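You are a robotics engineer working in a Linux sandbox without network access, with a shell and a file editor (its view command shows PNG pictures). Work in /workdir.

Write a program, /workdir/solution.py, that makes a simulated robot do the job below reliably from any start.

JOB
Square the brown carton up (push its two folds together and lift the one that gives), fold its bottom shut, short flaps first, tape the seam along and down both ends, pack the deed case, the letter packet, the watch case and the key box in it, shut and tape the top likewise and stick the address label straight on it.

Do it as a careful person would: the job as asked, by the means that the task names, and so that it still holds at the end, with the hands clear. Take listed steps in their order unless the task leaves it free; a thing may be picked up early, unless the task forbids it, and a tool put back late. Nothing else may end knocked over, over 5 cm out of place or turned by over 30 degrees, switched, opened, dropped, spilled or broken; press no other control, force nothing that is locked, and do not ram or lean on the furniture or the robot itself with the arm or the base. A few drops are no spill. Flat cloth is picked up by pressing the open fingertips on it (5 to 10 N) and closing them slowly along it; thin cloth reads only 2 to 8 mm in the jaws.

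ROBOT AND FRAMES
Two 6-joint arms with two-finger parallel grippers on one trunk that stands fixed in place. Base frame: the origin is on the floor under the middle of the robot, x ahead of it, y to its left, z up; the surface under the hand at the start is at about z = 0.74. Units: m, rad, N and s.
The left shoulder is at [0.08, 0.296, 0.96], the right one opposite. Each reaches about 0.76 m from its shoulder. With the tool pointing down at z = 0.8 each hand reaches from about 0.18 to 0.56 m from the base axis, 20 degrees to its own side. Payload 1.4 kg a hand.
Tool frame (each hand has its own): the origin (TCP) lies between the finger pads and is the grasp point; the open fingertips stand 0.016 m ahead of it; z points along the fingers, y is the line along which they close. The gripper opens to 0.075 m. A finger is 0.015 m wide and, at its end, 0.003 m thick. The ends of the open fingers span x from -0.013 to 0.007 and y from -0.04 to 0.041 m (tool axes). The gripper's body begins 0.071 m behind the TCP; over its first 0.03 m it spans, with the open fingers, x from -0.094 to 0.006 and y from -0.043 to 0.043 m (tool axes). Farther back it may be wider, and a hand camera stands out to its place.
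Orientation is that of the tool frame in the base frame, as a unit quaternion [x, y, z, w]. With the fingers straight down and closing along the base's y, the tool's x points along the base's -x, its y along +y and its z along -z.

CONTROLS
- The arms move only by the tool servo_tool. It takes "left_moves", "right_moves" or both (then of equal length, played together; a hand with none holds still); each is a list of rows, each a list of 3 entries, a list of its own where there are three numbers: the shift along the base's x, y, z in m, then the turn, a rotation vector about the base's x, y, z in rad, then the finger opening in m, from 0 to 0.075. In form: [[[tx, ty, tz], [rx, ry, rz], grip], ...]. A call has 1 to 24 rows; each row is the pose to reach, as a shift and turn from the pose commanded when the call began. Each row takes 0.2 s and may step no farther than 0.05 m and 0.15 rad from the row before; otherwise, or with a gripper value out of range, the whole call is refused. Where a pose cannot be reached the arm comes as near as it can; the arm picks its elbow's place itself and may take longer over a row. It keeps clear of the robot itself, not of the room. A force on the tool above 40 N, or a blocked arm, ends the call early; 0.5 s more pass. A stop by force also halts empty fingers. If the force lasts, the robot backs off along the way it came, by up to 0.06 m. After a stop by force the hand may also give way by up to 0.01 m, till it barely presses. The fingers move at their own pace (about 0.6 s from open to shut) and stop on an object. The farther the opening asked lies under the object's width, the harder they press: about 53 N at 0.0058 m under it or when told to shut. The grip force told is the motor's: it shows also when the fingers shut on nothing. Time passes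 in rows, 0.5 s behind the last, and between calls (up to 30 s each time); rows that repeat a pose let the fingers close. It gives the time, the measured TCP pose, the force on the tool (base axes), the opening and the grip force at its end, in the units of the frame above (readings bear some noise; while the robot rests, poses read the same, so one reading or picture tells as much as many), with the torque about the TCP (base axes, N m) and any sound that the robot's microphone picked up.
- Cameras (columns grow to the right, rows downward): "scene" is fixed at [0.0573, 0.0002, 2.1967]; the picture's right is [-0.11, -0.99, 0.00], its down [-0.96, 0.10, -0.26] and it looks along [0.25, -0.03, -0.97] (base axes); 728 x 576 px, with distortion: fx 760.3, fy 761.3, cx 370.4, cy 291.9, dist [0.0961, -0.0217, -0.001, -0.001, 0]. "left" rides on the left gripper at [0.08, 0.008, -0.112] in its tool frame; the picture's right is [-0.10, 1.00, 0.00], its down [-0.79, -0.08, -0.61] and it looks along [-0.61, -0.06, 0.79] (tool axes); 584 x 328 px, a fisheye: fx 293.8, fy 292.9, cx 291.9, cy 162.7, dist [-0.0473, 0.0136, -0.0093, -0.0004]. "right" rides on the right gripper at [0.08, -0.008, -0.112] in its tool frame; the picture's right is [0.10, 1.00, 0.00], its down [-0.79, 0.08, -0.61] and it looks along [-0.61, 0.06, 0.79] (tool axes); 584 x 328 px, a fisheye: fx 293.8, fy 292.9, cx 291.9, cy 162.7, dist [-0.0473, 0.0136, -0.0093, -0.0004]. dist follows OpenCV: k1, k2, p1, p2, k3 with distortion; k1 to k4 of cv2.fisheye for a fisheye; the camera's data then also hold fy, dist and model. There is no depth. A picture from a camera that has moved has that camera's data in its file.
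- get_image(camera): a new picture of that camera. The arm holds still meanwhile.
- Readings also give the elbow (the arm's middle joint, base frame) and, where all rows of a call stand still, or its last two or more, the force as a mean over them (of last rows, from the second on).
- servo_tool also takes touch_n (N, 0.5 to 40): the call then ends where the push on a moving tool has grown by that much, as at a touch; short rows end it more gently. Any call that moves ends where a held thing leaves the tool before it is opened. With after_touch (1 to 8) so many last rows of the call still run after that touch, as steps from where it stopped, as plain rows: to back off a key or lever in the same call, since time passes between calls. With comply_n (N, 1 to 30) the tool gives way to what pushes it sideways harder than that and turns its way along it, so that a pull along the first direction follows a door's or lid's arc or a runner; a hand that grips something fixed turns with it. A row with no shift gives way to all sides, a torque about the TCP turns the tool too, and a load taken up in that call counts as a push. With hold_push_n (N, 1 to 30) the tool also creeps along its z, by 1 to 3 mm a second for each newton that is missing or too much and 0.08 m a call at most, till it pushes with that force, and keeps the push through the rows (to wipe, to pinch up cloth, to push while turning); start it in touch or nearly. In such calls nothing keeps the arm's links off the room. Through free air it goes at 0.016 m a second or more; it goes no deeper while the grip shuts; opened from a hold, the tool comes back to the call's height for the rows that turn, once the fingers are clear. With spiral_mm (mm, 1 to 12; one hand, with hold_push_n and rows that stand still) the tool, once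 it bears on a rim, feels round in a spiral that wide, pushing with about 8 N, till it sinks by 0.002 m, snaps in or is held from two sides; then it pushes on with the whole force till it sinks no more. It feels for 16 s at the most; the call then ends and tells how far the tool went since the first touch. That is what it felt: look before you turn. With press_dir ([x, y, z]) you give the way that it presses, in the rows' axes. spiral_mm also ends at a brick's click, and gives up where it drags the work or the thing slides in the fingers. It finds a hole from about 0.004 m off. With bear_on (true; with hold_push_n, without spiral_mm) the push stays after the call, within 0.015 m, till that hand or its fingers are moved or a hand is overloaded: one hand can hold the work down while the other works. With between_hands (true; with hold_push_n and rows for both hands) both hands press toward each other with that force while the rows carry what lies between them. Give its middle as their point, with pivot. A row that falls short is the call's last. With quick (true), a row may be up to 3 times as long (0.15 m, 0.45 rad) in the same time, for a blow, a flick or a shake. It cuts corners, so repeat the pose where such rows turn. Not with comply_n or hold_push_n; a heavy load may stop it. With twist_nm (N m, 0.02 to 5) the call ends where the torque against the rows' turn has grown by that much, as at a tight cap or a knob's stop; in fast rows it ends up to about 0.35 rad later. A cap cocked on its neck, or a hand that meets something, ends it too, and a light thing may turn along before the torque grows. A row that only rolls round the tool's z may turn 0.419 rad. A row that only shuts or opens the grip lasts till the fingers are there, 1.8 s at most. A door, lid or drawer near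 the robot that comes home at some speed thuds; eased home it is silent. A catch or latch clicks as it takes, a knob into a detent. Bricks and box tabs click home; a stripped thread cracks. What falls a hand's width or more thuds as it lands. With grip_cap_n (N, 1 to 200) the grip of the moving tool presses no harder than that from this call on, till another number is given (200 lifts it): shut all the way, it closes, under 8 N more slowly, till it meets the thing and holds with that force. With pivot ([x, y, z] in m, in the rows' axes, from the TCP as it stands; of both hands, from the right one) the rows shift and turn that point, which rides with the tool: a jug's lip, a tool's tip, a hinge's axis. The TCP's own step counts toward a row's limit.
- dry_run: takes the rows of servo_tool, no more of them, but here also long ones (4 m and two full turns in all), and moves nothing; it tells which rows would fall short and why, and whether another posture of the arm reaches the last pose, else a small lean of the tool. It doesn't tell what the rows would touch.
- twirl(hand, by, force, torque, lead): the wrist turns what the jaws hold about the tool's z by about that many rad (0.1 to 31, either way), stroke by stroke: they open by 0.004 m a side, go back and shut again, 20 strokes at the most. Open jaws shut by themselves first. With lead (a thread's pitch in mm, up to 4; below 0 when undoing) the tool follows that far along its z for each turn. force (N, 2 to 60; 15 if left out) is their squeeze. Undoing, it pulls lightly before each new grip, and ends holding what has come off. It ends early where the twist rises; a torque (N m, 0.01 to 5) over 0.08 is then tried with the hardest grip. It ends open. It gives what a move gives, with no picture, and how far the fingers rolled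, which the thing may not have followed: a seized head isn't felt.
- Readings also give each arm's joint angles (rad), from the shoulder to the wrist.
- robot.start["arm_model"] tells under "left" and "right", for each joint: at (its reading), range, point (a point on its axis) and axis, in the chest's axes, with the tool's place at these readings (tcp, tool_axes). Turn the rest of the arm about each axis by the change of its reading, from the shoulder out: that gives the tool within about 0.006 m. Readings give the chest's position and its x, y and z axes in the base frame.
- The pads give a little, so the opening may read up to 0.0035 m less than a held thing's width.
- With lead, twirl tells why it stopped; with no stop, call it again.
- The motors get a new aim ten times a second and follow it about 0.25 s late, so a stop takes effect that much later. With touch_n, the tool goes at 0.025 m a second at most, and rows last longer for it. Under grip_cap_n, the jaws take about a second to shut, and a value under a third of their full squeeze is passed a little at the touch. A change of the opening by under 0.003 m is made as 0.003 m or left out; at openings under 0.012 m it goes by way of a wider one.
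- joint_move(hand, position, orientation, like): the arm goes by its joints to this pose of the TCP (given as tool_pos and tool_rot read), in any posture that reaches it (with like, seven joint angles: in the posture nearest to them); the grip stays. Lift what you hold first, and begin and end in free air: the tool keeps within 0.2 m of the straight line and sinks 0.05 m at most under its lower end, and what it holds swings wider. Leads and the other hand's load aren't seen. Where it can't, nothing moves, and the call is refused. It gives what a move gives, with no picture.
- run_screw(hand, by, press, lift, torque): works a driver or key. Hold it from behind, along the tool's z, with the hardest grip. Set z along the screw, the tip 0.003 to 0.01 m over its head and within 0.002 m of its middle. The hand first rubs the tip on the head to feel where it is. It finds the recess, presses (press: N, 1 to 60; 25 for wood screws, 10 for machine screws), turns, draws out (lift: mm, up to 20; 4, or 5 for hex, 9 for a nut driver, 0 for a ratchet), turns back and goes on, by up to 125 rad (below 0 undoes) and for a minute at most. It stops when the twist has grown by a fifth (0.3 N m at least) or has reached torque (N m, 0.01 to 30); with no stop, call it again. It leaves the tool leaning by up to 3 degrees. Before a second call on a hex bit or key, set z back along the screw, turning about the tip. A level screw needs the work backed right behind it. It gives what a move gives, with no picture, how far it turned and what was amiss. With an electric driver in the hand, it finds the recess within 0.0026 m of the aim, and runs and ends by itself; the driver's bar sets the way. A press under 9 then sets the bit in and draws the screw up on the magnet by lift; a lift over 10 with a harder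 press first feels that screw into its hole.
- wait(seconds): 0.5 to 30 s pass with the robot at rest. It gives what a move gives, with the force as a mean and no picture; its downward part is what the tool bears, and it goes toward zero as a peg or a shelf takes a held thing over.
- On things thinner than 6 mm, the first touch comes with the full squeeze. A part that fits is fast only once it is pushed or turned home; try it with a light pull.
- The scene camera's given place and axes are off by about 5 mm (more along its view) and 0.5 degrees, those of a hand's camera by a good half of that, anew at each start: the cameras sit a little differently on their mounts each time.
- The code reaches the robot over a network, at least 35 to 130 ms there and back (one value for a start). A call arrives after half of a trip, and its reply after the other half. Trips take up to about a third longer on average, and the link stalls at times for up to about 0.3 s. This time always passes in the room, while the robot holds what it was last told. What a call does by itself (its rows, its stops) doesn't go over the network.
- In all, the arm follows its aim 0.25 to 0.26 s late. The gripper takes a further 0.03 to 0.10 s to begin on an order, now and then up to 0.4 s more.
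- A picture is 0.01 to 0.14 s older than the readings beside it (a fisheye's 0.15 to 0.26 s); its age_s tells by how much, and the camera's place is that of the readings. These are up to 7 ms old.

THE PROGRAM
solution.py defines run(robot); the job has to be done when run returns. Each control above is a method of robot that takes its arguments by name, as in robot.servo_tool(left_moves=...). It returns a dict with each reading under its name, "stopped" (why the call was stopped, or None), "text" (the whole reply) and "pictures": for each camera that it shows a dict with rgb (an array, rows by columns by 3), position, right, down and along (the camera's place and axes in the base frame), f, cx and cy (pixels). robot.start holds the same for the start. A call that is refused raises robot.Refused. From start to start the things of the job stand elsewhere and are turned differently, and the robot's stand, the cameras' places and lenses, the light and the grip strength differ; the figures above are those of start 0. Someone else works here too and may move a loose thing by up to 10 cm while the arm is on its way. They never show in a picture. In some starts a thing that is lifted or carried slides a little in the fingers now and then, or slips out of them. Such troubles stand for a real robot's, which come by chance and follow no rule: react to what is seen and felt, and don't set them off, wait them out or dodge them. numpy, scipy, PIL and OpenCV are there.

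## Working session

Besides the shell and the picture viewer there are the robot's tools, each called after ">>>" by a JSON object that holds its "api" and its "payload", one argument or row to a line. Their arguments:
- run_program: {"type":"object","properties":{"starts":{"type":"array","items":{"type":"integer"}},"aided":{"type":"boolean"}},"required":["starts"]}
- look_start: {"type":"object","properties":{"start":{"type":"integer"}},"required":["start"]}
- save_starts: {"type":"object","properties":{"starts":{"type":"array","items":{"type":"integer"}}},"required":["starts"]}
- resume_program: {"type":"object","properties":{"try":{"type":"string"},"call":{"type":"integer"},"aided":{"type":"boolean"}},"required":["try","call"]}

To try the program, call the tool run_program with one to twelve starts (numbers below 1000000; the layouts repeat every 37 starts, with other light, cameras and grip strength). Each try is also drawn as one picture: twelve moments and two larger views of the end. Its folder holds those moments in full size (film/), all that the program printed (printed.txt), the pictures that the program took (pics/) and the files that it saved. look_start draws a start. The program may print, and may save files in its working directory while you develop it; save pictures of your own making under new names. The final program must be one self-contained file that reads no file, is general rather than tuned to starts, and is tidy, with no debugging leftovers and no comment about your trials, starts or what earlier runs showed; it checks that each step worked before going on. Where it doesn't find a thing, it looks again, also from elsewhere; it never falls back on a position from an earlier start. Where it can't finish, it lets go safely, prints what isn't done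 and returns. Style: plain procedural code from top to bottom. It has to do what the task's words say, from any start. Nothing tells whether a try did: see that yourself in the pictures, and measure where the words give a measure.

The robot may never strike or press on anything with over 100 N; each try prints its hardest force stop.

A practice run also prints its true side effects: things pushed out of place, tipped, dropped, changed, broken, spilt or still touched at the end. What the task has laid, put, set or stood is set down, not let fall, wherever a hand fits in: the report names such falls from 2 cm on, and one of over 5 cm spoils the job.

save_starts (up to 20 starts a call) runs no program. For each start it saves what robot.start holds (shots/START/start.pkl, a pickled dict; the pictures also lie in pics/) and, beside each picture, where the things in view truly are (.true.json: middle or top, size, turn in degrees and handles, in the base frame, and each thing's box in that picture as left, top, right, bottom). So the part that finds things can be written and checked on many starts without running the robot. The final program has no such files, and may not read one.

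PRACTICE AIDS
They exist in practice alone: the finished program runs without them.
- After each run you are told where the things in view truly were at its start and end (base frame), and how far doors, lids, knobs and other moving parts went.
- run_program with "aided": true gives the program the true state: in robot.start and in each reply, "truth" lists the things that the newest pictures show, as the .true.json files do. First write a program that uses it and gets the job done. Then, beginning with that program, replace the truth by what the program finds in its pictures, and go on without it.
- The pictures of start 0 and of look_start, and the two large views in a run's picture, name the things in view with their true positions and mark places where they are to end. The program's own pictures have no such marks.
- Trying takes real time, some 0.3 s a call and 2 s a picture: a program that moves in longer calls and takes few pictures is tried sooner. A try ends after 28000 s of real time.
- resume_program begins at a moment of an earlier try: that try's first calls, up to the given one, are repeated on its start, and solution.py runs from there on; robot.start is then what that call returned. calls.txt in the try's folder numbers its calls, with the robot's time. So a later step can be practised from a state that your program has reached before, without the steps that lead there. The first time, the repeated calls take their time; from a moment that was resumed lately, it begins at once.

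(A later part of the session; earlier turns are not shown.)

View /workdir/v/a.png

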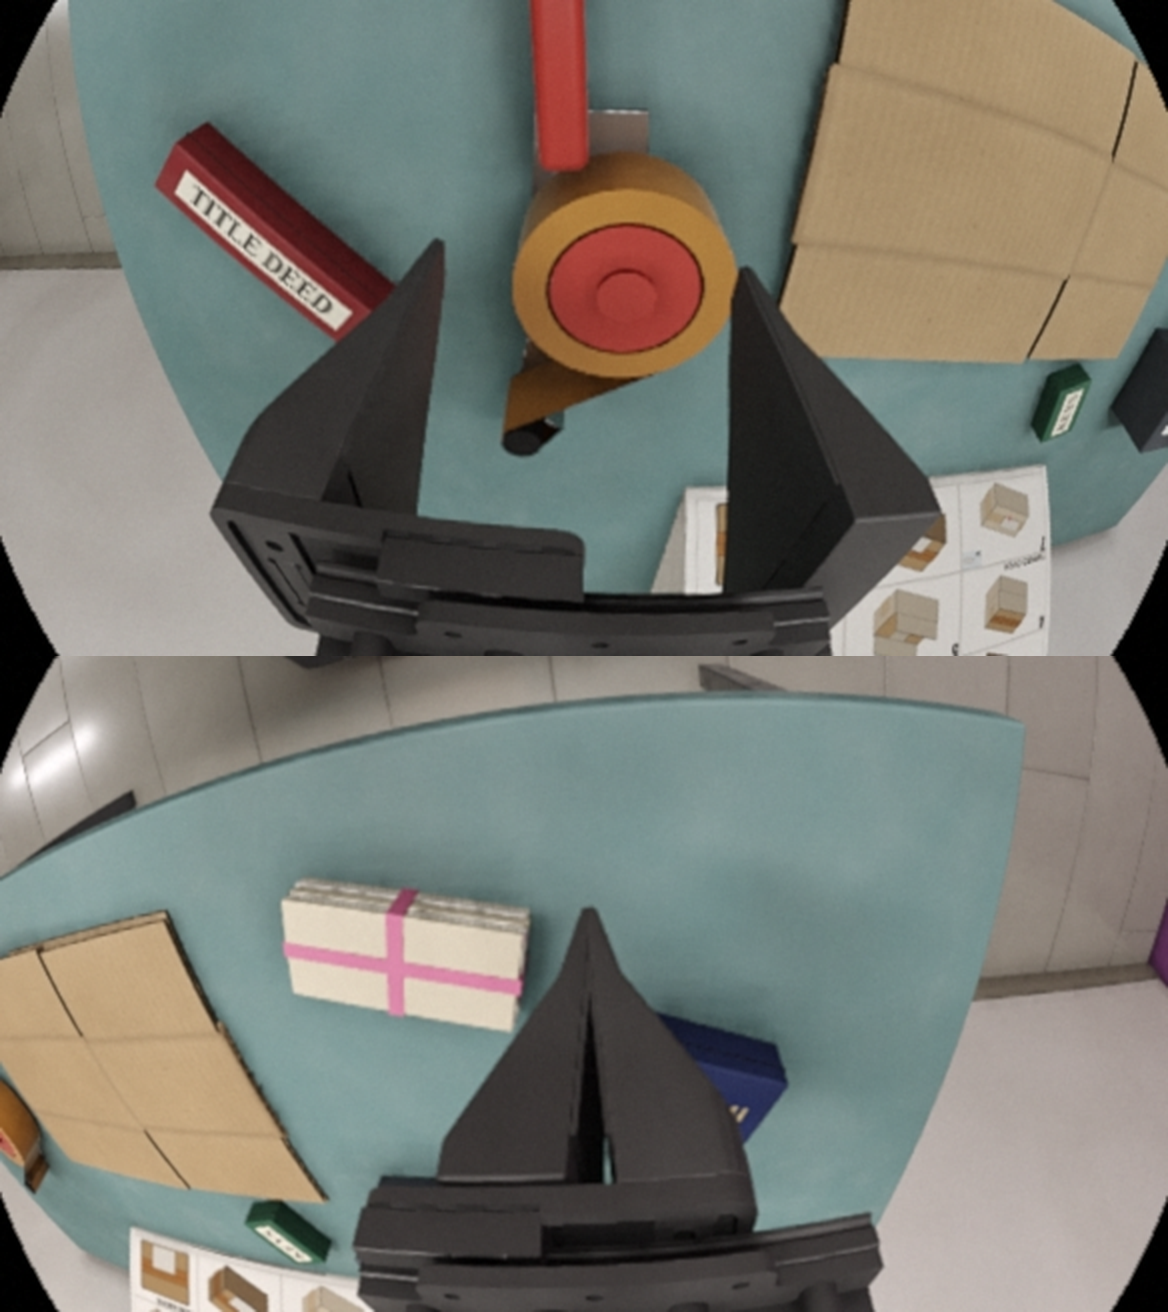

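```bash
mkdir -p /workdir/dev; cd /workdir/dev; cat > kin.py <<'E'
import numpy as np
from scipy.spatial.transform import Rotation as Rot
LO=np.array([-2.583,-1.536,0.035,-1.536,0.035,-2.059]); HI=np.array([3.019,2.059,3.054,1.536,3.107,2.059])
def rv(v): return Rot.from_rotvec(v).as_matrix()
def model(h):
    s=1 if h=='left' else -1
    ax=np.array([[0,0,-s],[0,1,0],[0,1,0],[0,1,0],[-s,0,0],[0,1,0]],float)
    pt=np.array([[.06,.3*s,.92],[.08,.3*s,.96],[.08,.3*s,1.224],[.02,.3*s,1.469],[.02,.3*s,1.543],[.02,.3*s,1.543]])
    return ax,pt,np.array([.064,.1337*s,1.543]),np.array([[1,0,0],[0,0,-s],[0,s,0]],float)
def fk(h,q,allp=False):
    ax,pt,t,R0=model(h);R=np.eye(3);p=np.zeros(3);P=[];A=[]
    for a,c,qi in zip(ax,pt,q):
        P.append(R@c+p);A.append(R@a)
        Ri=rv(a*qi);p=R@(c-Ri@c)+p;R=R@Ri
    if allp: return R@t+p,R@R0,np.array(P),np.array(A)
    return R@t+p,R@R0
def ik(h,p,R):
    s=1 if h=='left' else -1
    W=p-.1663*R[:,2]-.044*R[:,0]
    d=W-np.array([.06,.3*s,.96]);az=np.arctan2(d[1],d[0])
    c,sn=np.cos(az),np.sin(az)
    L=np.array([[c,sn,0],[-sn,c,0],[0,0,1]])@R
    z=L[:,2]
    q5=np.arccos(np.clip(-s*z[1],-1,1))
    ph=np.arctan2(z[0],z[2])%(2*np.pi)
    q6=np.arctan2(s*L[1,0],-L[1,1]*1.0*(-1))
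    r=np.hypot(d[0],d[1])-.02-.074*np.sin(ph);hh=d[2]-.074*np.cos(ph)
    l1=.264;l2=np.hypot(.06,.245);b=np.arctan2(.06,.245)
    D=np.hypot(r,hh);ce=(D*D-l1*l1-l2*l2)/(2*l1*l2)
    if abs(ce)>1: return None
    e=np.arccos(ce);q3=e+b
    q2=np.arctan2(r,hh)-np.arctan2(l2*np.sin(e),l1+l2*ce)
    return np.array([-s*az,q2,q3,(ph-q2-q3+np.pi)%(2*np.pi)-np.pi,q5,q6])
def margin(h,p,R):
    q=ik(h,np.array(p,float),R)
    if q is None: return -1
    lo=LO.copy();lo[2]=.35
    return min((q-lo).min(),(HI-q).min())
if __name__=='__main__':
    rng=np.random.default_rng(0)
    for h in ['left','right']:
        for i in range(4):
            q=np.array([0,.5,1.5,.8,1.57,0])+rng.uniform(-.7,.7,6)
            print(np.round(ik(h,*fk(h,q))-q,4), q[5].round(3))
    print(fk('left',[-0.326, 0.208, 1.696, 1.225, 1.574, -0.328]))
E
python3 kin.py
```

```text
[-0.     -0.      0.     -0.     -0.     -1.1557] 0.578
[-0.      0.     -0.      0.      0.      1.3923] -0.696
[ 0.     -0.      0.      0.      0.     -0.1161] 0.058
[-0.      0.     -0.      0.      0.     -0.4121] 0.206
[ 0.     -0.      0.      0.     -0.     -0.4213] 0.211
[-0.     -0.      0.     -0.     -0.      0.5313] -0.266
[-0.      0.     -0.     -0.      0.      0.4988] -0.249
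[-0.      0.     -0.      0.     -0.     -0.3449] 0.172
(array([0.32721218, 0.40585919, 0.95411778]), array([[-0.99993868,  0.00194118,  0.01090304],
       [ 0.00201831,  0.99997299,  0.00706768],
       [-0.01088903,  0.00708925, -0.99991558]]))
```

```bash
cd /workdir/dev; sed -i 's/q6=np.arctan2(s\*L\[1,0\],-L\[1,1\]\*1.0\*(-1))/q6=np.arctan2(-s*L[1,0],L[1,1])/' kin.py; python3 kin.py | head -8; cat > reach.py <<'E'
from kin import *
DOWN=np.array([[-1,0,0],[0,1,0],[0,0,-1.]])
def show(h,R,z,name):
    print(name,h,'z',z)
    for x in np.arange(.8,.14,-.05):
        print('%.2f '%x+''.join('#' if margin(h,[x,y,z],R)>.1 else '+' if margin(h,[x,y,z],R)>0 else '.' for y in np.arange(.6,-.65,-.025)))
    print('     .6      .4      .2      0      -.2     -.4     -.6')
if __name__=='__main__':
    for z in [.76,.86,.94,1.02]:
        show('right',DOWN,z,'down')
    show('right',rv([0,-.5,0])@DOWN,.76,'fwd .5')
    show('right',rv([0,-.5,0])@DOWN,1.0,'fwd .5')
E
python3 reach.py
```

```text
[-0. -0.  0. -0. -0.  0.] 0.578
[-0.  0. -0.  0.  0. -0.] -0.696
[ 0. -0.  0.  0.  0.  0.] 0.058
[-0.  0. -0.  0.  0.  0.] 0.206
[ 0. -0.  0.  0. -0.  0.] 0.211
[-0. -0.  0. -0. -0. -0.] -0.266
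[-0.  0. -0. -0.  0. -0.] -0.249
[-0.  0. -0.  0. -0. -0.] 0.172
down right z 0.76
0.80 ..................................................
0.75 ..................................................
0.70 ..................................................
0.65 ..................................................
0.60 ..................................................
0.55 ..................................................
0.50 ...........................+#################+....
0.45 ........................#########################.
0.40 ......................############################
0.35 ....................##############################
0.30 ..................+###############################
0.25 .................#################################
0.20 ................+#################################
0.15 ................##################################
     .6      .4      .2      0      -.2     -.4     -.6
down right z 0.86
0.80 ..................................................
0.75 ..................................................
0.70 ..................................................
0.65 ..................................................
0.60 ..................................................
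0.55 ..................................................
0.50 .............................+#############+......
0.45 .........................+#####################+..
0.40 .......................###########################
0.35 .....................#############################
0.30 ...................+##############################
0.25 ..................################################
0.20 .................+################################
0.15 .................#################################
     .6      .4      .2      0      -.2     -.4     -.6
down right z 0.94
0.80 ..................................................
0.75 ..................................................
0.70 ..................................................
0.65 ..................................................
0.60 ..................................................
0.55 ..................................................
0.50 ..................................................
0.45 .............................+++#########+++......
0.40 ..........................+###################+...
0.35 .......................+#########################+
0.30 ......................+###########################
0.25 ....................+#############################
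0.20 ...................+##############################
0.15 ..................+###############################
     .6      .4      .2      0      -.2     -.4     -.6
down right z 1.02
0.80 ..................................................
0.75 ..................................................
0.70 ..................................................
0.65 ..................................................
0.60 ..................................................
0.55 ..................................................
0.50 ..................................................
0.45 ..................................................
0.40 ..................................................
0.35 ................................+++++++++.........
0.30 ............................+++++++++++++++++.....
0.25 ..........................+++++++++++++++++++++...
0.20 ........................+++++++++++++++++++++++++.
0.15 .......................+++++++++.........+++++++++
     .6      .4      .2      0      -.2     -.4     -.6
fwd .5 right z 0.76
0.80 ..................................................
0.75 ..................................................
0.70 ..................................................
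0.65 ...............................###########........
0.60 ..........................#####################...
0.55 .......................###########################
0.50 .....................#############################
0.45 ...................###############################
0.40 ..................################################
0.35 .................#################################
0.30 ................##################################
0.25 ................##################+++++###########
0.20 ...............#################+.......+#########
0.15 ...............################+.........+########
     .6      .4      .2      0      -.2     -.4     -.6
fwd .5 right z 1.0
0.80 ..................................................
0.75 ..................................................
0.70 ..................................................
0.65 ..................................................
0.60 ..................................................
0.55 .............................###############......
0.50 .........................+#####################+..
0.45 .......................###########################
0.40 ......................############################
0.35 ....................+#############################
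0.30 ....................##############################
0.25 ...................+##############################
0.20 ...................+##############################
0.15 ....................+#############################
     .6      .4      .2      0      -.2     -.4     -.6
```

```bash
cd /workdir/dev; cat > lib.py <<'E'
import numpy as np, cv2, json
from kin import *
from scipy.spatial.transform import Rotation as Rot
np.set_printoptions(precision=4,suppress=True,linewidth=160)
H=('left','right')
DOWN=np.array([[-1,0,0],[0,1,0],[0,0,-1.]])
X,Y,Z=np.eye(3)
S={}
def unit(v): v=np.asarray(v,float); return v/np.linalg.norm(v)
def logR(R): return Rot.from_matrix(R).as_rotvec()
def meas(h): return np.array(S['r'][h+'_tool_pos']),Rot.from_quat(S['r'][h+'_tool_rot']).as_matrix()
def joints(h): return np.array(S['r'][h+'_joint angles'])[[0,1,3,4,5,6]]
def force(h): return np.array(S['r'][h+'_force'])
def init(robot):
    S['robot']=robot; S['r']=robot.start
    if 'left_tool_pos' not in S['r']: S['r']=robot.wait(seconds=.5)
    S['cmd']={h:meas(h) for h in H}
    S['grip']={h:(0.0 if S['r'][h+'_gripper_force']>3 else min(.075,S['r'][h+'_gripper_width'])) for h in H}
    S['truth']={}
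    upd(robot.start)
def upd(r):
    for t in r.get('truth') or []: S['truth'][t['name']]=t
def pic(c):
    r=S['robot'].get_image(camera=c); upd(r); return r['pictures'][c]
def play(paths,grips=None,**kw):
    """paths: hand -> list of (p,R) rows"""
    n=max(len(v) for v in paths.values()); grips=grips or {}
    k=-(-n//24); edges=np.linspace(0,n,k+1).round().astype(int)
    for h in paths:
        if h in grips and np.isscalar(grips[h]): S['grip'][h]=grips[h]
    for a,b in zip(edges[:-1],edges[1:]):
        args={}
        for h,P in paths.items():
            p0,R0=S['cmd'][h]; rows=[]
            for i in range(a,b):
                p,R=P[min(i,len(P)-1)]
                g=grips.get(h,S['grip'][h]); g=g if np.isscalar(g) else g[min(i,len(g)-1)]
                rows.append([(p-p0).tolist(),logR(R@R0.T).tolist(),float(g)]); S['grip'][h]=g
            args[h+'_moves']=rows
        S['r']=r=S['robot'].servo_tool(**args,**kw)
        if r['stopped']:
            for h in paths: S['cmd'][h]=meas(h)
            print('   STOP',r['stopped'][:150]); return False
        for h,P in paths.items(): S['cmd'][h]=P[min(b-1,len(P)-1)]
        extra=[l for l in r['text'].split('\n') if not l.startswith(('time_s','left_','right_','chest','left joints','right joints'))]
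        if extra: print('   NOTE',extra)
    return True
def seg(a,b,n):
    w=logR(b[1]@a[1].T)
    return [(a[0]+(b[0]-a[0])*t,rv(w*t)@a[1]) for t in np.arange(1,n+1)/n]
def nsteps(a,b,step,turn): return max(1,int(np.ceil(max(np.linalg.norm(b[0]-a[0])/step,np.linalg.norm(logR(b[1]@a[1].T))/turn))))
def go(ways,step=.04,turn=.14,grips=None,hold=0,**kw):
    """ways: hand -> list of waypoints (p,R); equal length, synchronised"""
    cur={h:S['cmd'][h] for h in ways}; paths={h:[] for h in ways}
    m=max(len(w) for w in ways.values())
    for i in range(m):
        nxt={}
        for h,w in ways.items():
            p,R=w[min(i,len(w)-1)]; nxt[h]=(np.array(p,float),cur[h][1] if R is None else R)
        n=max(nsteps(cur[h],nxt[h],step,turn) for h in ways)
        for h in ways: paths[h]+=seg(cur[h],nxt[h],n)
        cur=nxt
    for h in ways: paths[h]+=[cur[h]]*hold
    return play(paths,grips,**kw)
def mv(h,p,R=None,g=None,**kw): return go({h:[(p,R)]},grips=None if g is None else {h:g},**kw)
def rel(h,d,g=None,**kw): return mv(h,S['cmd'][h][0]+np.array(d,float),None,g,**kw)
def grip(h,g,n=1,**kw): return play({h:[S['cmd'][h]]*n},{h:g},**kw)
def jgo(targets,grips=None):
    paths={}
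    qs={h:(joints(h),ik(h,np.array(t[0],float),t[1])) for h,t in targets.items()}
    for n in range(1,200):
        ok=True
        for h,(a,b) in qs.items():
            P=[fk(h,a+(b-a)*t) for t in np.arange(1,n+1)/n]; paths[h]=P
            Q=[S['cmd'][h]]+P
            ok&=all(nsteps(u,v,.047,.145)==1 for u,v in zip(Q[:-1],Q[1:]))
        if ok: break
    return play(paths,grips)
def frame(z,x):
    z=unit(z); x=unit(np.array(x,float)-z*np.dot(x,z)); return np.column_stack([x,np.cross(z,x),z])
def view_pose(h,c,t):
    c=np.array(c,float);a=unit(np.array(t)-c);best=None
    s=1 if h=='left' else -1
    C=frame([-.61,-.06*s,.79],[-.1*s,1,0])
    for r in np.arange(0,6.28,.1):
        R=frame(a,[.3,.5,.1])@rv([0,0,r])@C.T
        p=c-R@[.08,.008*s,-.112]
        m=margin(h,p,R)
        low=min((p+R@v)[2] for v in ([0,.04,.016],[0,-.04,.016],[-.1,.05,-.07],[-.1,-.05,-.07],[.1,0,-.11]))
        if low<.82: m-=2
        if best is None or m>best[0]: best=(m,p,R)
    return best
def st(h,tag=''):
    p,R=meas(h); r=S['r']
    print(tag,h[0],'t%.0f'%r['time_s'],'p',p,'err',((p-S['cmd'][h][0])*1000).round(1),'rot',np.degrees(logR(R@S['cmd'][h][1].T)).round(1),'F',force(h),'w',r[h+'_gripper_width'])
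def carton_state(tag='',cam='scene'):
    r=S['robot'].get_image(camera=cam); upd(r)
    out=[]
    for t in r.get('truth') or []:
        n=t['name']
        if n=='brown carton': out.append('C %s yaw %s tilt %s'%(t['centre'],t['yaw'],t['tilt']))
        elif n.startswith('brown carton') and 'now' in t: out.append(''.join(w[:2] for w in n.split()[2:4])+' %.0f'%t['now'])
    print(tag,' | '.join(sorted(out)))
    return r['pictures'][cam]
E
cat > ../solution.py <<'E'
import sys; sys.path.insert(0,'/workdir/dev')
from lib import *
def run(robot):
    init(robot)
    go({'right':[([.3,-.4,1.0],DOWN)],'left':[([.3,.4,1.0],DOWN)]})
    g=np.array([.55,-.348,.77])
    for c,t in [([.60,-.345,.97],[.60,-.345,.77]),([.52,-.345,1.0],[.52,-.345,.77]),([.58,-.23,.9],[.62,-.36,.77]),([.58,-.48,.9],[.62,-.36,.77]),([.38,-.27,.9],[.47,-.35,.77]),([.44,-.46,.9],[.48,-.35,.77]),([.66,-.28,.93],[.62,-.36,.77])]:
        m,p,R=view_pose('right',c,t); print(c,m)
        if m>0:
            jgo({'right':([.35,-.35,1.0],rv([0,-.3,0])@DOWN)})
            jgo({'right':(p,R)}); st('right'); pic('right')
    for c,t in [([.56,.28,1.0],[.58,.28,.81]),([.42,.28,.86],[.56,.28,.80]),([.5,.4,.86],[.55,.28,.80])]:
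        m,p,R=view_pose('left',c,t); print(c,m)
        if m>0:
            jgo({'left':([.35,.35,1.0],rv([0,-.3,0])@DOWN)})
            jgo({'left':(p,R)}); st('left'); pic('left')
E
python3 - <<'E'
from lib import *
for c,t in [([.60,-.345,.97],[.60,-.345,.77]),([.52,-.345,1.0],[.52,-.345,.77]),([.58,-.23,.9],[.62,-.36,.77]),([.58,-.48,.9],[.62,-.36,.77]),([.38,-.27,.9],[.47,-.35,.77]),([.44,-.46,.9],[.48,-.35,.77]),([.66,-.28,.93],[.62,-.36,.77])]:
    m,p,R=view_pose('right',c,t); print(c,m,p,R[:,2])
for c,t in [([.56,.28,1.0],[.58,.28,.81]),([.42,.28,.86],[.56,.28,.80]),([.5,.4,.86],[.55,.28,.80])]:
    m,p,R=view_pose('left',c,t); print(c,m,p,R[:,2])
E
```

```text
[0.6, -0.345, 0.97] -1.5520320542132686 [ 0.6012 -0.35    0.8322] [ 0.1639 -0.5907 -0.7901]
[0.52, -0.345, 1.0] 0.574738063180821 [ 0.5207 -0.3501  0.8622] [ 0.1041 -0.6041 -0.7901]
[0.58, -0.23, 0.9] -1.4365865488084055 [ 0.6097 -0.3215  0.8013] [ 0.2072 -0.1073 -0.9724]
[0.58, -0.48, 0.9] -1.4641401880922507 [ 0.6108 -0.3927  0.7979] [ 0.2445  0.0646 -0.9675]
[0.38, -0.27, 0.9] -0.9165335680033864 [ 0.4492 -0.3281  0.7959] [ 0.2921  0.1203 -0.9488]
[0.44, -0.46, 0.9] -1.2393325759385134 [ 0.4705 -0.3771  0.7942] [ 0.0769  0.0517 -0.9957]
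[0.66, -0.28, 0.93] -2.023390494059198 [ 0.6326 -0.3365  0.8073] [ 0.1348  0.095  -0.9863]
[0.56, 0.28, 1.0] 0.5433808119993881 [0.5757 0.285  0.8631] [ 0.2519  0.5889 -0.7679]
[0.42, 0.28, 0.86] -0.7097881021374506 [0.5447 0.2784 0.8012] [ 0.4946 -0.1733 -0.8517]
[0.5, 0.4, 0.86] -1.106339061188769 [0.548  0.2868 0.7977] [ 0.2821 -0.386  -0.8783]
```

```bash
cd /workdir/dev; cat > ../solution.py <<'E'
import sys; sys.path.insert(0,'/workdir/dev')
from lib import *
def run(robot):
    init(robot)
    go({'right':[([.3,-.4,1.0],DOWN)],'left':[([.3,.4,1.0],DOWN)]})
    for c,t in [([.60,-.345,.99],[.60,-.345,.77]),([.47,-.345,.99],[.47,-.345,.77]),([.58,-.15,.9],[.62,-.36,.77]),([.58,-.56,.9],[.62,-.36,.77]),([.30,-.22,.9],[.47,-.35,.77]),([.42,-.56,.9],[.48,-.35,.77])]:
        m,p,R=view_pose('right',c,t); print(c,m)
        if m>0:
            jgo({'right':([.35,-.35,1.0],rv([0,-.3,0])@DOWN)})
            jgo({'right':(p,R)}); st('right'); pic('right')
    for c,t in [([.56,.28,1.03],[.58,.28,.81]),([.36,.28,.87],[.56,.28,.80]),([.5,.5,.9],[.55,.28,.80])]:
        m,p,R=view_pose('left',c,t); print(c,m)
        if m>0:
            jgo({'left':([.35,.35,1.0],rv([0,-.3,0])@DOWN)})
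            jgo({'left':(p,R)}); st('left'); pic('left')
E
sed -i 's/if low<.82: m-=2/if low<.805: m-=2/' lib.py
python3 - <<'E'
from lib import *
for c,t in [([.60,-.345,.99],[.60,-.345,.77]),([.47,-.345,.99],[.47,-.345,.77]),([.58,-.15,.9],[.62,-.36,.77]),([.58,-.56,.9],[.62,-.36,.77]),([.30,-.22,.9],[.47,-.35,.77]),([.42,-.56,.9],[.48,-.35,.77])]:
    m,p,R=view_pose('right',c,t); print(c,m,p,R[:,2])
for c,t in [([.56,.28,1.03],[.58,.28,.81]),([.36,.28,.87],[.56,.28,.80]),([.5,.5,.9],[.55,.28,.80])]:
    m,p,R=view_pose('left',c,t); print(c,m,p,R[:,2])
E
```

```text
[0.6, -0.345, 0.99] 0.44590299128555033 [ 0.6012 -0.35    0.8522] [ 0.1639 -0.5907 -0.7901]
[0.47, -0.345, 0.99] 0.6412221705456189 [ 0.4707 -0.3501  0.8522] [ 0.1041 -0.6041 -0.7901]
[0.58, -0.15, 0.9] -0.06893444466350446 [ 0.6019 -0.2629  0.824 ] [ 0.0992 -0.3445 -0.9335]
[0.58, -0.56, 0.9] -1 [ 0.6023 -0.4488  0.8216] [ 0.0866  0.3263 -0.9413]
[0.3, -0.22, 0.9] 0.9339331858474065 [ 0.3912 -0.2902  0.8241] [ 0.25   -0.263  -0.9318]
[0.42, -0.56, 0.9] 0.43473320094310575 [ 0.4513 -0.4485  0.8251] [ 0.0577  0.3644 -0.9295]
[0.56, 0.28, 1.03] 0.48637423892628173 [0.5742 0.2848 0.893 ] [ 0.2978  0.5693 -0.7663]
[0.36, 0.28, 0.87] 1.0433036409521805 [0.4883 0.2803 0.8196] [ 0.5439  0.0519 -0.8375]
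[0.5, 0.5, 0.9] 0.49534429999462004 [0.5279 0.3793 0.8395] [ 0.1679 -0.4492 -0.8775]
```

>>> {"api": "run_program", "payload": {
  "starts": [3],
  "aided": true
}}

```text
start 3: the program ran to its end; ended at 37 s after 22 calls; force stops 0; side effects: none; picture: runs/004_start3/film.png
truly, at the start (base frame, m): brown carton middle [0.475, 0.04, 0.742], turned -90.0 degrees; deed case middle [0.533, -0.534, 0.758], turned 45.0 degrees; brown carton inside top [0.43, 0.04, 0.823], turned -90.0 degrees; letter packet middle [0.381, 0.304, 0.752], turned -106.0 degrees; watch case middle [0.468, 0.435, 0.756], turned 66.0 degrees; key box middle [0.654, 0.092, 0.753], turned -161.0 degrees; address label middle [0.59, 0.28, 0.815], turned -90.0 degrees; brown carton left bottom flap middle [0.388, 0.08, 0.748], turned to 0.0 degrees (shut 90.0, open 0.0); brown carton back bottom flap middle [0.384, -0.12, 0.751], turned to 0.0 degrees (shut 90.0, open 0.0); brown carton front bottom flap middle [0.384, 0.04, 0.742], turned to 0.0 degrees (shut 90.0, open 0.0); brown carton left wall middle [0.475, 0.08, 0.748], turned to 2.0 degrees (shut 90.0, open 0.0); brown carton back wall middle [0.475, -0.12, 0.751], turned to 178.0 degrees (shut 90.0, open 0.0); brown carton left top flap middle [0.562, 0.08, 0.748], turned to 0.0 degrees (shut 90.0, open 0.0); label feeder middle [0.616, 0.28, 0.777], turned -90.0 degrees; brown carton front top flap middle [0.566, 0.04, 0.742], turned to 0.0 degrees (shut 90.0, open 0.0); brown carton back top flap middle [0.566, -0.12, 0.751], turned to 0.0 degrees (shut 90.0, open 0.0)
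truly, at the end (base frame, m): brown carton middle [0.475, 0.04, 0.742], turned -90.0 degrees; deed case middle [0.533, -0.534, 0.758], turned 45.0 degrees; brown carton inside top [0.43, 0.04, 0.823], turned -90.0 degrees; letter packet middle [0.381, 0.304, 0.752], turned -106.0 degrees; watch case middle [0.468, 0.435, 0.756], turned 66.0 degrees; key box middle [0.654, 0.092, 0.753], turned -161.0 degrees; address label middle [0.59, 0.28, 0.815], turned -90.0 degrees; label feeder middle [0.616, 0.28, 0.777], turned -90.0 degrees; red tape gun middle [0.504, -0.348, 0.769], turned 5.0 degrees; brown carton right wall middle [0.475, -0.16, 0.745], turned to 2.0 degrees (shut 90.0, open 0.0); brown carton right bottom flap middle [0.388, -0.16, 0.745], turned to -0.0 degrees (shut 90.0, open 0.0); brown carton left top flap middle [0.562, 0.08, 0.748], turned to 0.0 degrees (shut 90.0, open 0.0); brown carton left wall middle [0.475, 0.08, 0.748], turned to 2.0 degrees (shut 90.0, open 0.0); brown carton back wall middle [0.475, -0.12, 0.751], turned to 178.0 degrees (shut 90.0, open 0.0); brown carton left bottom flap middle [0.388, 0.08, 0.748], turned to 0.0 degrees (shut 90.0, open 0.0); brown carton back bottom flap middle [0.384, -0.12, 0.751], turned to 0.0 degrees (shut 90.0, open 0.0)
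truly, parts that move: brown carton left bottom flap turns from 90 (shut) to 0 (open) degrees: 0 at the start, 0 to 0 on the way, 0 at the end; brown carton back bottom flap turns from 90 (shut) to 0 (open) degrees: 0 at the start, 0 to 0 on the way, 0 at the end; brown carton front bottom flap turns from 90 (shut) to 0 (open) degrees: 0 at the start, 0 to 0 on the way, 0 at the end; brown carton left wall turns from 90 (shut) to 0 (open) degrees: 2 at the start, 2 to 2 on the way, 2 at the end; brown carton back wall turns from 90 (shut) to 0 (open) degrees: 178 at the start, 178 to 178 on the way, 178 at the end; brown carton left top flap turns from 90 (shut) to 0 (open) degrees: 0 at the start, 0 to 0 on the way, 0 at the end; brown carton front top flap turns from 90 (shut) to 0 (open) degrees: 0 at the start, 0 to 0 on the way, 0 at the end; brown carton back top flap turns from 90 (shut) to 0 (open) degrees: 0 at the start, 0 to 0 on the way, 0 at the end
[0.6, -0.345, 0.99] 0.44590299128555033
 r t7 p [ 0.6013 -0.3489  0.8528] err [0.1 1.1 0.6] rot [ 0.2 -0.3 -0.4] F [-2.9 -0.6 -0.1] w 0.0749
[0.47, -0.345, 0.99] 0.6412221705456189
 r t14 p [ 0.47   -0.3496  0.853 ] err [-0.7  0.5  0.8] rot [ 0.  -0.1 -0.3] F [-1.3  0.1  0.4] w 0.0749
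[0.58, -0.15, 0.9] -0.06893444466350446
[0.58, -0.56, 0.9] -1
[0.3, -0.22, 0.9] 0.9339331858474065
 r t19 p [ 0.3925 -0.2889  0.8237] err [ 1.3  1.3 -0.4] rot [-0.1 -0.1  0.2] F [0.  0.4 0.6] w 0.0749
[0.42, -0.56, 0.9] 0.43473320094310575
 r t23 p [ 0.4499 -0.4488  0.8264] err [-1.4 -0.3  1.3] rot [-0.3  0.1 -0. ] F [-1.6  0.   0.6] w 0.0749
[0.56, 0.28, 1.03] 0.48637423892628173
 l t28 p [0.5729 0.2851 0.8929] err [-1.3  0.3 -0.1] rot [-0.4  0.1  0.1] F [-1.4 -0.4  0.2] w 0.0749
[0.36, 0.28, 0.87] 1.0433036409521805
 l t33 p [0.4876 0.2791 0.8217] err [-0.7 -1.2  2.1] rot [ 0.1 -0.2 -0.1] F [-0.2  0.   0.9] w 0.0749
[0.5, 0.5, 0.9] 0.49534429999462004
 l t37 p [0.5288 0.3798 0.8406] err [0.9 0.5 1.1] rot [0.  0.1 0.2] F [-1.6 -1.5 -0.3] w 0.0749
```

```bash
cd /workdir; cat > dev/sheet.py <<'E'
import sys,glob,os
from PIL import Image, ImageDraw
# usage: sheet.py run pattern cols scale [crop l,t,r,b] [indices]
def last(): return sorted(glob.glob('/workdir/runs/*'),key=os.path.getmtime)[-1]
a=sys.argv[1:]
run=last() if a[0]=='last' else glob.glob('/workdir/runs/%s*'%a[0])[0]
fs=[]
for pat in a[1].split(','): fs+=glob.glob(run+'/'+(pat if '/' in pat else 'pics/*'+pat)+'*.png')
fs=sorted(set(fs),key=lambda f:(int(os.path.basename(f).split('_')[0]) if os.path.basename(f)[0].isdigit() else 0,f))
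fs=[f for f in fs if not os.path.basename(f).startswith('000_')]
cols=int(a[2]);sc=float(a[3])
crop=tuple(map(int,a[4].split(','))) if len(a)>4 and a[4]!='-' else None
if len(a)>5: fs=eval('fs[%s]'%a[5]) if ':' in a[5] else [fs[int(i)] for i in a[5].split(',')]
ims=[]
for f in fs:
    im=Image.open(f).convert('RGB')
    if crop and (im.size[0]>600 or 'scene' not in a[1]): im=im.crop(crop)
    im=im.resize((int(im.size[0]*sc),int(im.size[1]*sc)),Image.LANCZOS)
    ImageDraw.Draw(im).text((3,3),os.path.basename(f)[:-4],fill=(255,255,0)); ims.append(im)
w=max(i.size[0] for i in ims);h=max(i.size[1] for i in ims)
W=Image.new('RGB',(w*min(cols,len(ims)),h*-(-len(ims)//cols)))
for i,im in enumerate(ims): W.paste(im,((i%cols)*w,(i//cols)*h))
W.save('/workdir/v/a.png'); print(run,len(ims),W.size)
E
python3 dev/sheet.py last right 2 1.7
```

```text
/workdir/runs/004_start3 4 (1984, 1114)
```

View /workdir/v/a.png

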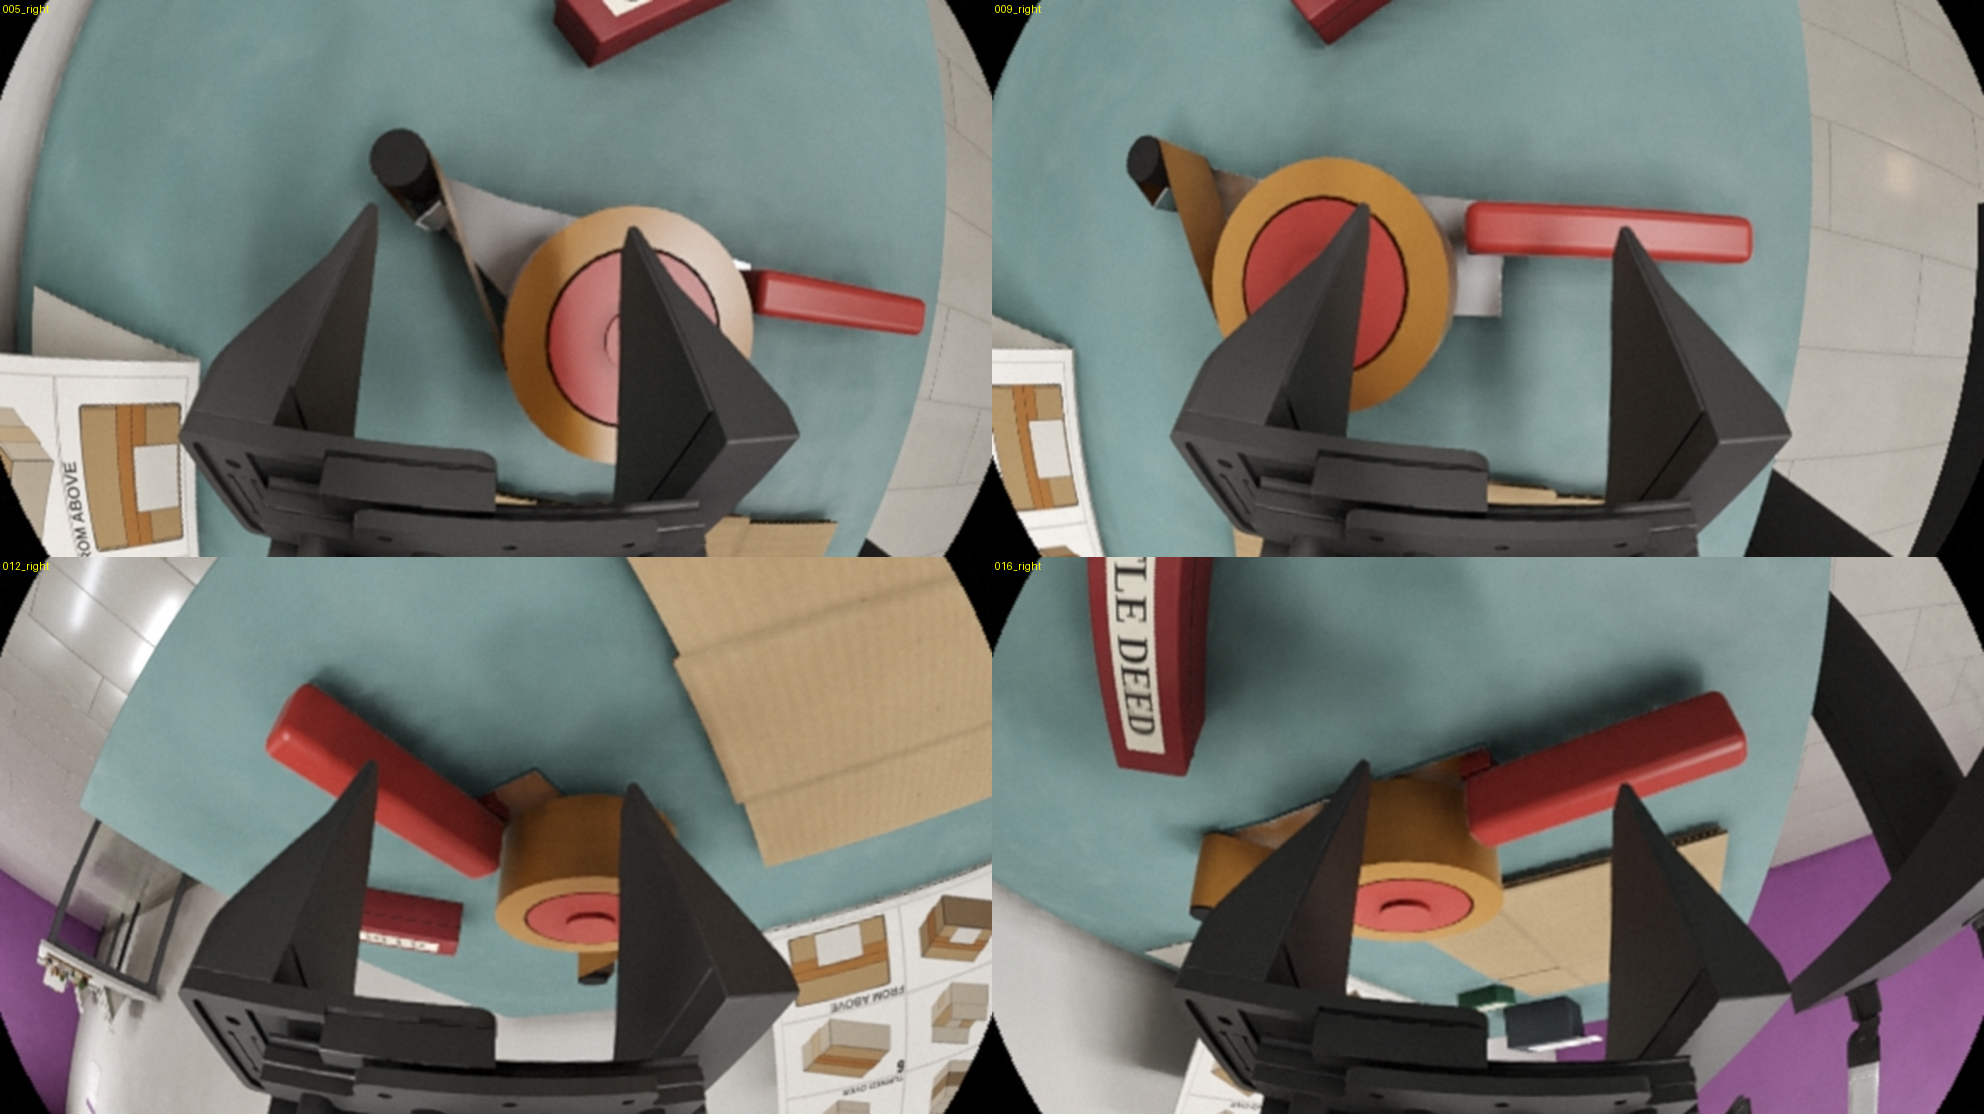

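```bash
cd /workdir; python3 - <<'E'
from PIL import Image
r='runs/004_start3/pics/'
W=Image.new('RGB',(1800,600))
W.paste(Image.open(r+'005_right.png').crop((200,65,300,165)).resize((600,600),Image.BICUBIC),(0,0))
W.paste(Image.open(r+'009_right.png').crop((60,65,160,165)).resize((600,600),Image.BICUBIC),(600,0))
W.paste(Image.open(r+'016_right.png').crop((100,130,200,230)).resize((600,600),Image.BICUBIC),(1200,0))
W.point(lambda v:int(255*(v/255)**.6)).save('v/b.png')
E
python3 dev/sheet.py last left 2 1.4
```

```text
/workdir/runs/004_start3 3 (1634, 918)
```

View /workdir/v/b.png

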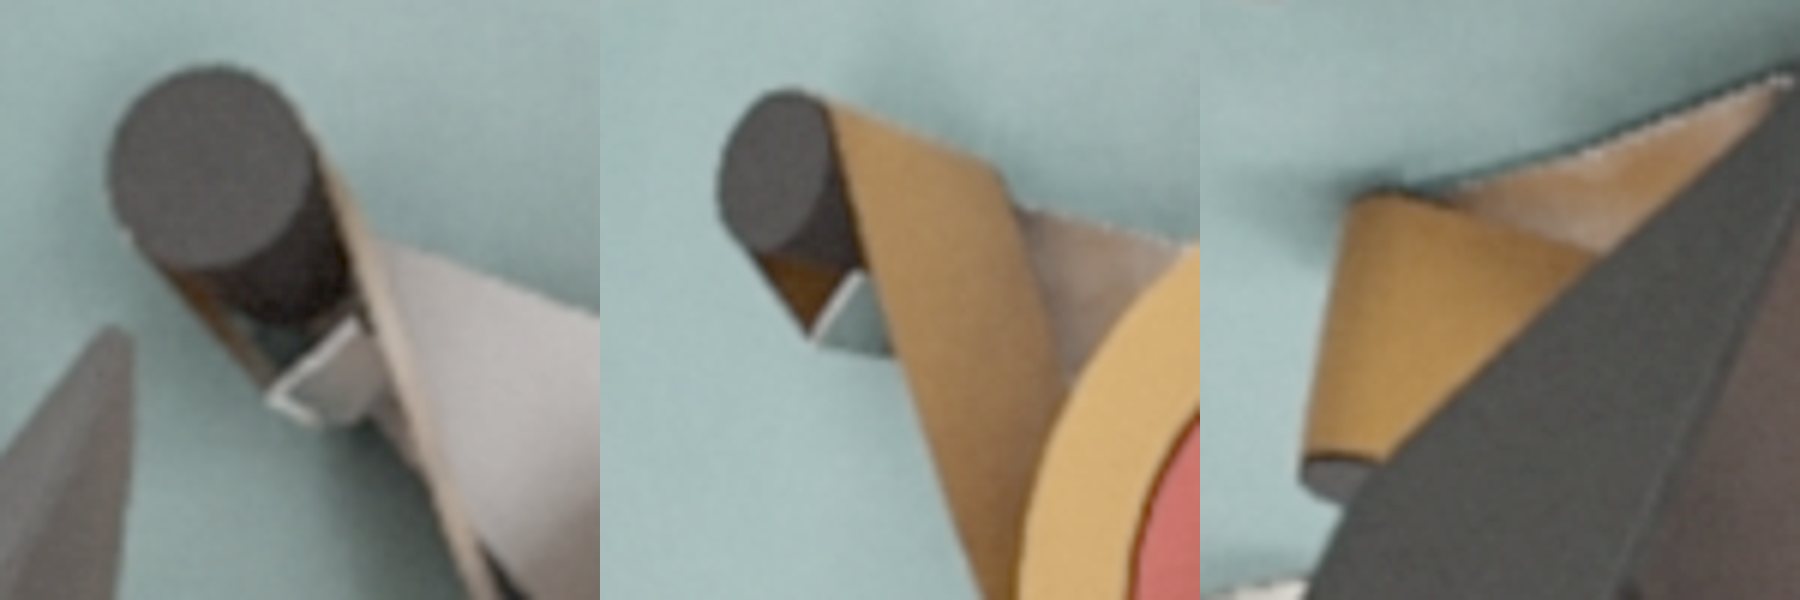

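View /workdir/v/a.png

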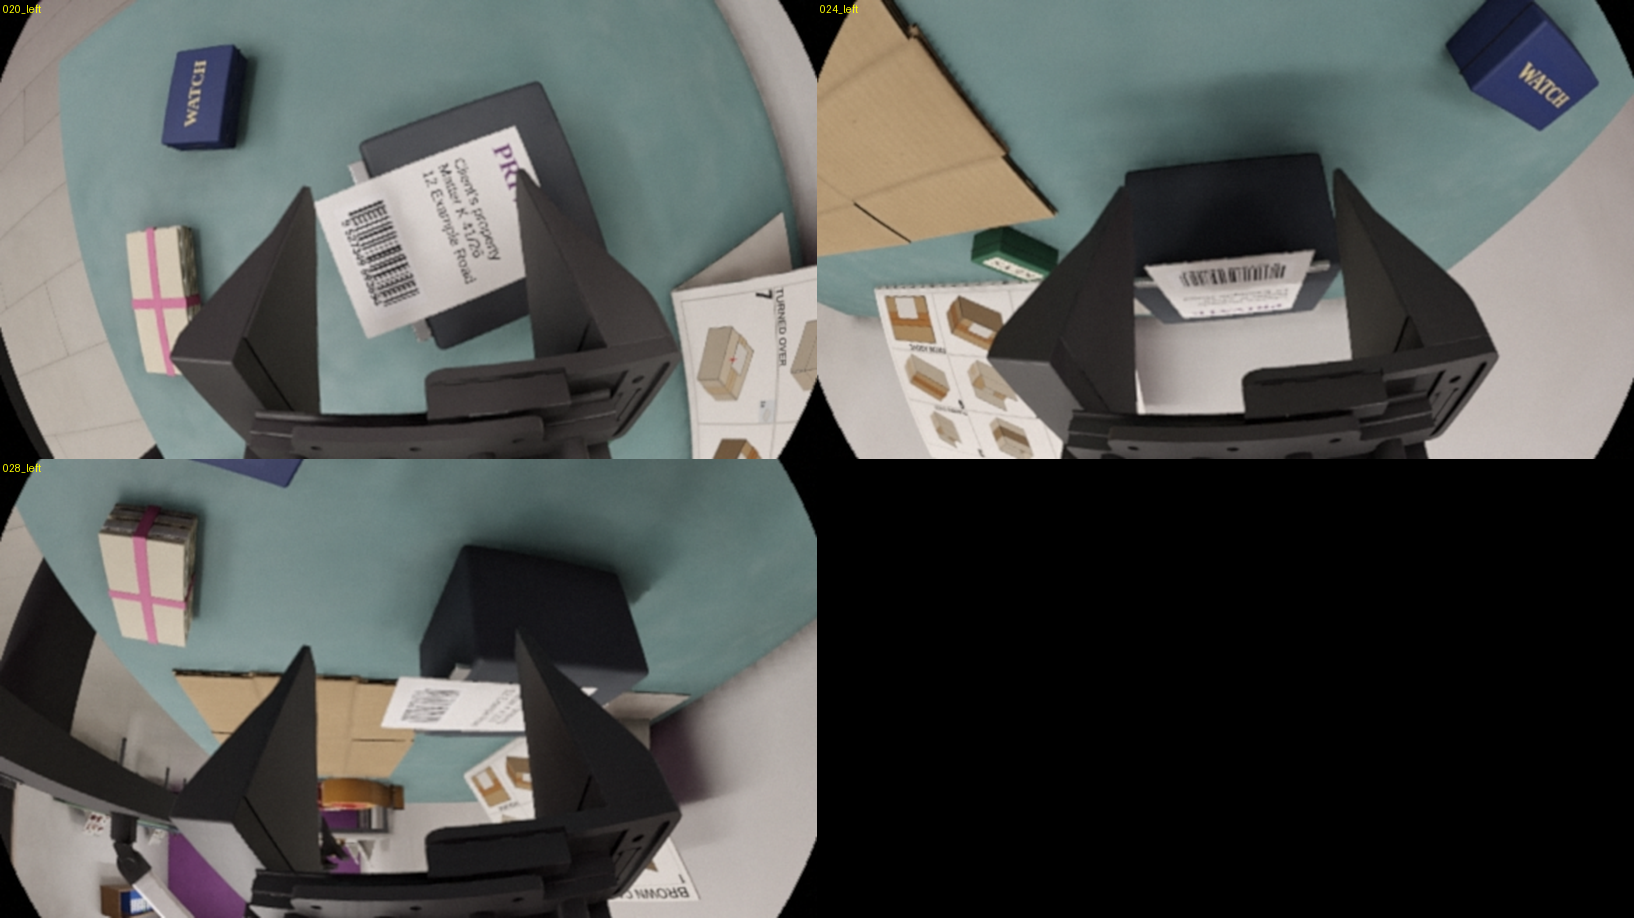

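```bash
cd /workdir/dev; cat > cam.py <<'E'
import numpy as np, cv2, json
from PIL import Image
def load(path):
    c=json.load(open(path+'.json')); c['rgb']=np.array(Image.open(path+'.png').convert('RGB'))
    for k in ['position','right','down','along','dist']: c[k]=np.array(c[k],float)
    return c
def camR(c): return np.column_stack([c['right'],c['down'],c['along']])
def project(c,P):
    P=np.asarray(P,float); q=(P-c['position'])@camR(c); k=c['dist']
    if c['model']=='fisheye':
        r=np.hypot(q[...,0],q[...,1])+1e-12; t=np.arctan2(r,q[...,2]); t2=t*t
        s=t*(1+t2*(k[0]+t2*(k[1]+t2*(k[2]+t2*k[3]))))/r; x,y=q[...,0]*s,q[...,1]*s
    else:
        a,b=q[...,0]/q[...,2],q[...,1]/q[...,2]; r2=a*a+b*b; s=1+r2*(k[0]+r2*(k[1]+r2*k[4]))
        x=a*s+2*k[2]*a*b+k[3]*(r2+2*a*a); y=b*s+k[2]*(r2+2*b*b)+2*k[3]*a*b
    return np.stack([c['f']*x+c['cx'],c['fy']*y+c['cy']],-1)
def rays(c,uv):
    uv=np.asarray(uv,float).reshape(-1,2); x=(uv[:,0]-c['cx'])/c['f']; y=(uv[:,1]-c['cy'])/c['fy']; k=c['dist']
    if c['model']=='fisheye':
        r=np.hypot(x,y)+1e-12; t=r.copy()
        for _ in range(12): t2=t*t; t=r/(1+t2*(k[0]+t2*(k[1]+t2*(k[2]+t2*k[3]))))
        d=np.stack([np.sin(t)*x/r,np.sin(t)*y/r,np.cos(t)],-1)
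    else:
        a,b=x.copy(),y.copy()
        for _ in range(12):
            r2=a*a+b*b; s=1+r2*(k[0]+r2*(k[1]+r2*k[4]))
            a,b=(x-2*k[2]*a*b-k[3]*(r2+2*a*a))/s,(y-k[2]*(r2+2*b*b)-2*k[3]*a*b)/s
        d=np.stack([a,b,np.ones_like(a)],-1); d/=np.linalg.norm(d,axis=1)[:,None]
    return d@camR(c).T
def onplane(c,uv,z):
    d=rays(c,uv); return c['position']+d*((z-c['position'][2])/d[:,2])[:,None]
def boxedges(centre,size,yaw):
    a=np.radians(yaw); R=np.array([[np.cos(a),-np.sin(a),0],[np.sin(a),np.cos(a),0],[0,0,1]])
    V=np.array([[i,j,k] for i in(-.5,.5) for j in(-.5,.5) for k in(-.5,.5)])*size@R.T+centre
    return [(V[i],V[j]) for i in range(8) for j in range(i) if bin(i^j).count('1')==1]
def draw(c,edges,sc=2,img=None,col=(255,0,255)):
    if img is None: img=cv2.resize(c['rgb'],None,fx=sc,fy=sc,interpolation=cv2.INTER_CUBIC)
    for a,b in edges:
        P=np.linspace(a,b,20); ok=((P-c['position'])@c['along'])>.01
        if ok.sum()<2: continue
        uv=(project(c,P[ok])+.5)*sc-.5
        cv2.polylines(img,[(uv*16).clip(-1e6,1e6).round().astype(np.int32)],False,col,1,cv2.LINE_AA,4)
    return img
E
python3 - <<'E'
from cam import *
import glob
E=[]
for c,s,y in [([.533,-.534,.758],[.16,.036,.036],45),([.381,.304,.752],[.112,.054,.024],-106),([.468,.435,.756],[.075,.052,.032],66),([.654,.092,.753],[.07,.045,.026],-161),([.59,.28,.815],[.076,.114,0],-90),([.616,.28,.777],[.12,.118,.075],-90),([.475,-.04,.751],[.4,.262,0],-90),([.504,-.348,.769],[.307,.125,.058],5)]:
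    E+=boxedges(np.array(c),np.array(s),y)
ims=[draw(load('../runs/004_start3/pics/'+n),E,1.5) for n in ['000_left','000_right','020_left','024_left','028_left','016_right']]
Image.fromarray(np.vstack([np.hstack(ims[i:i+2]) for i in (0,2,4)])).save('../v/a.png')
E
```

```text
(no output)
```

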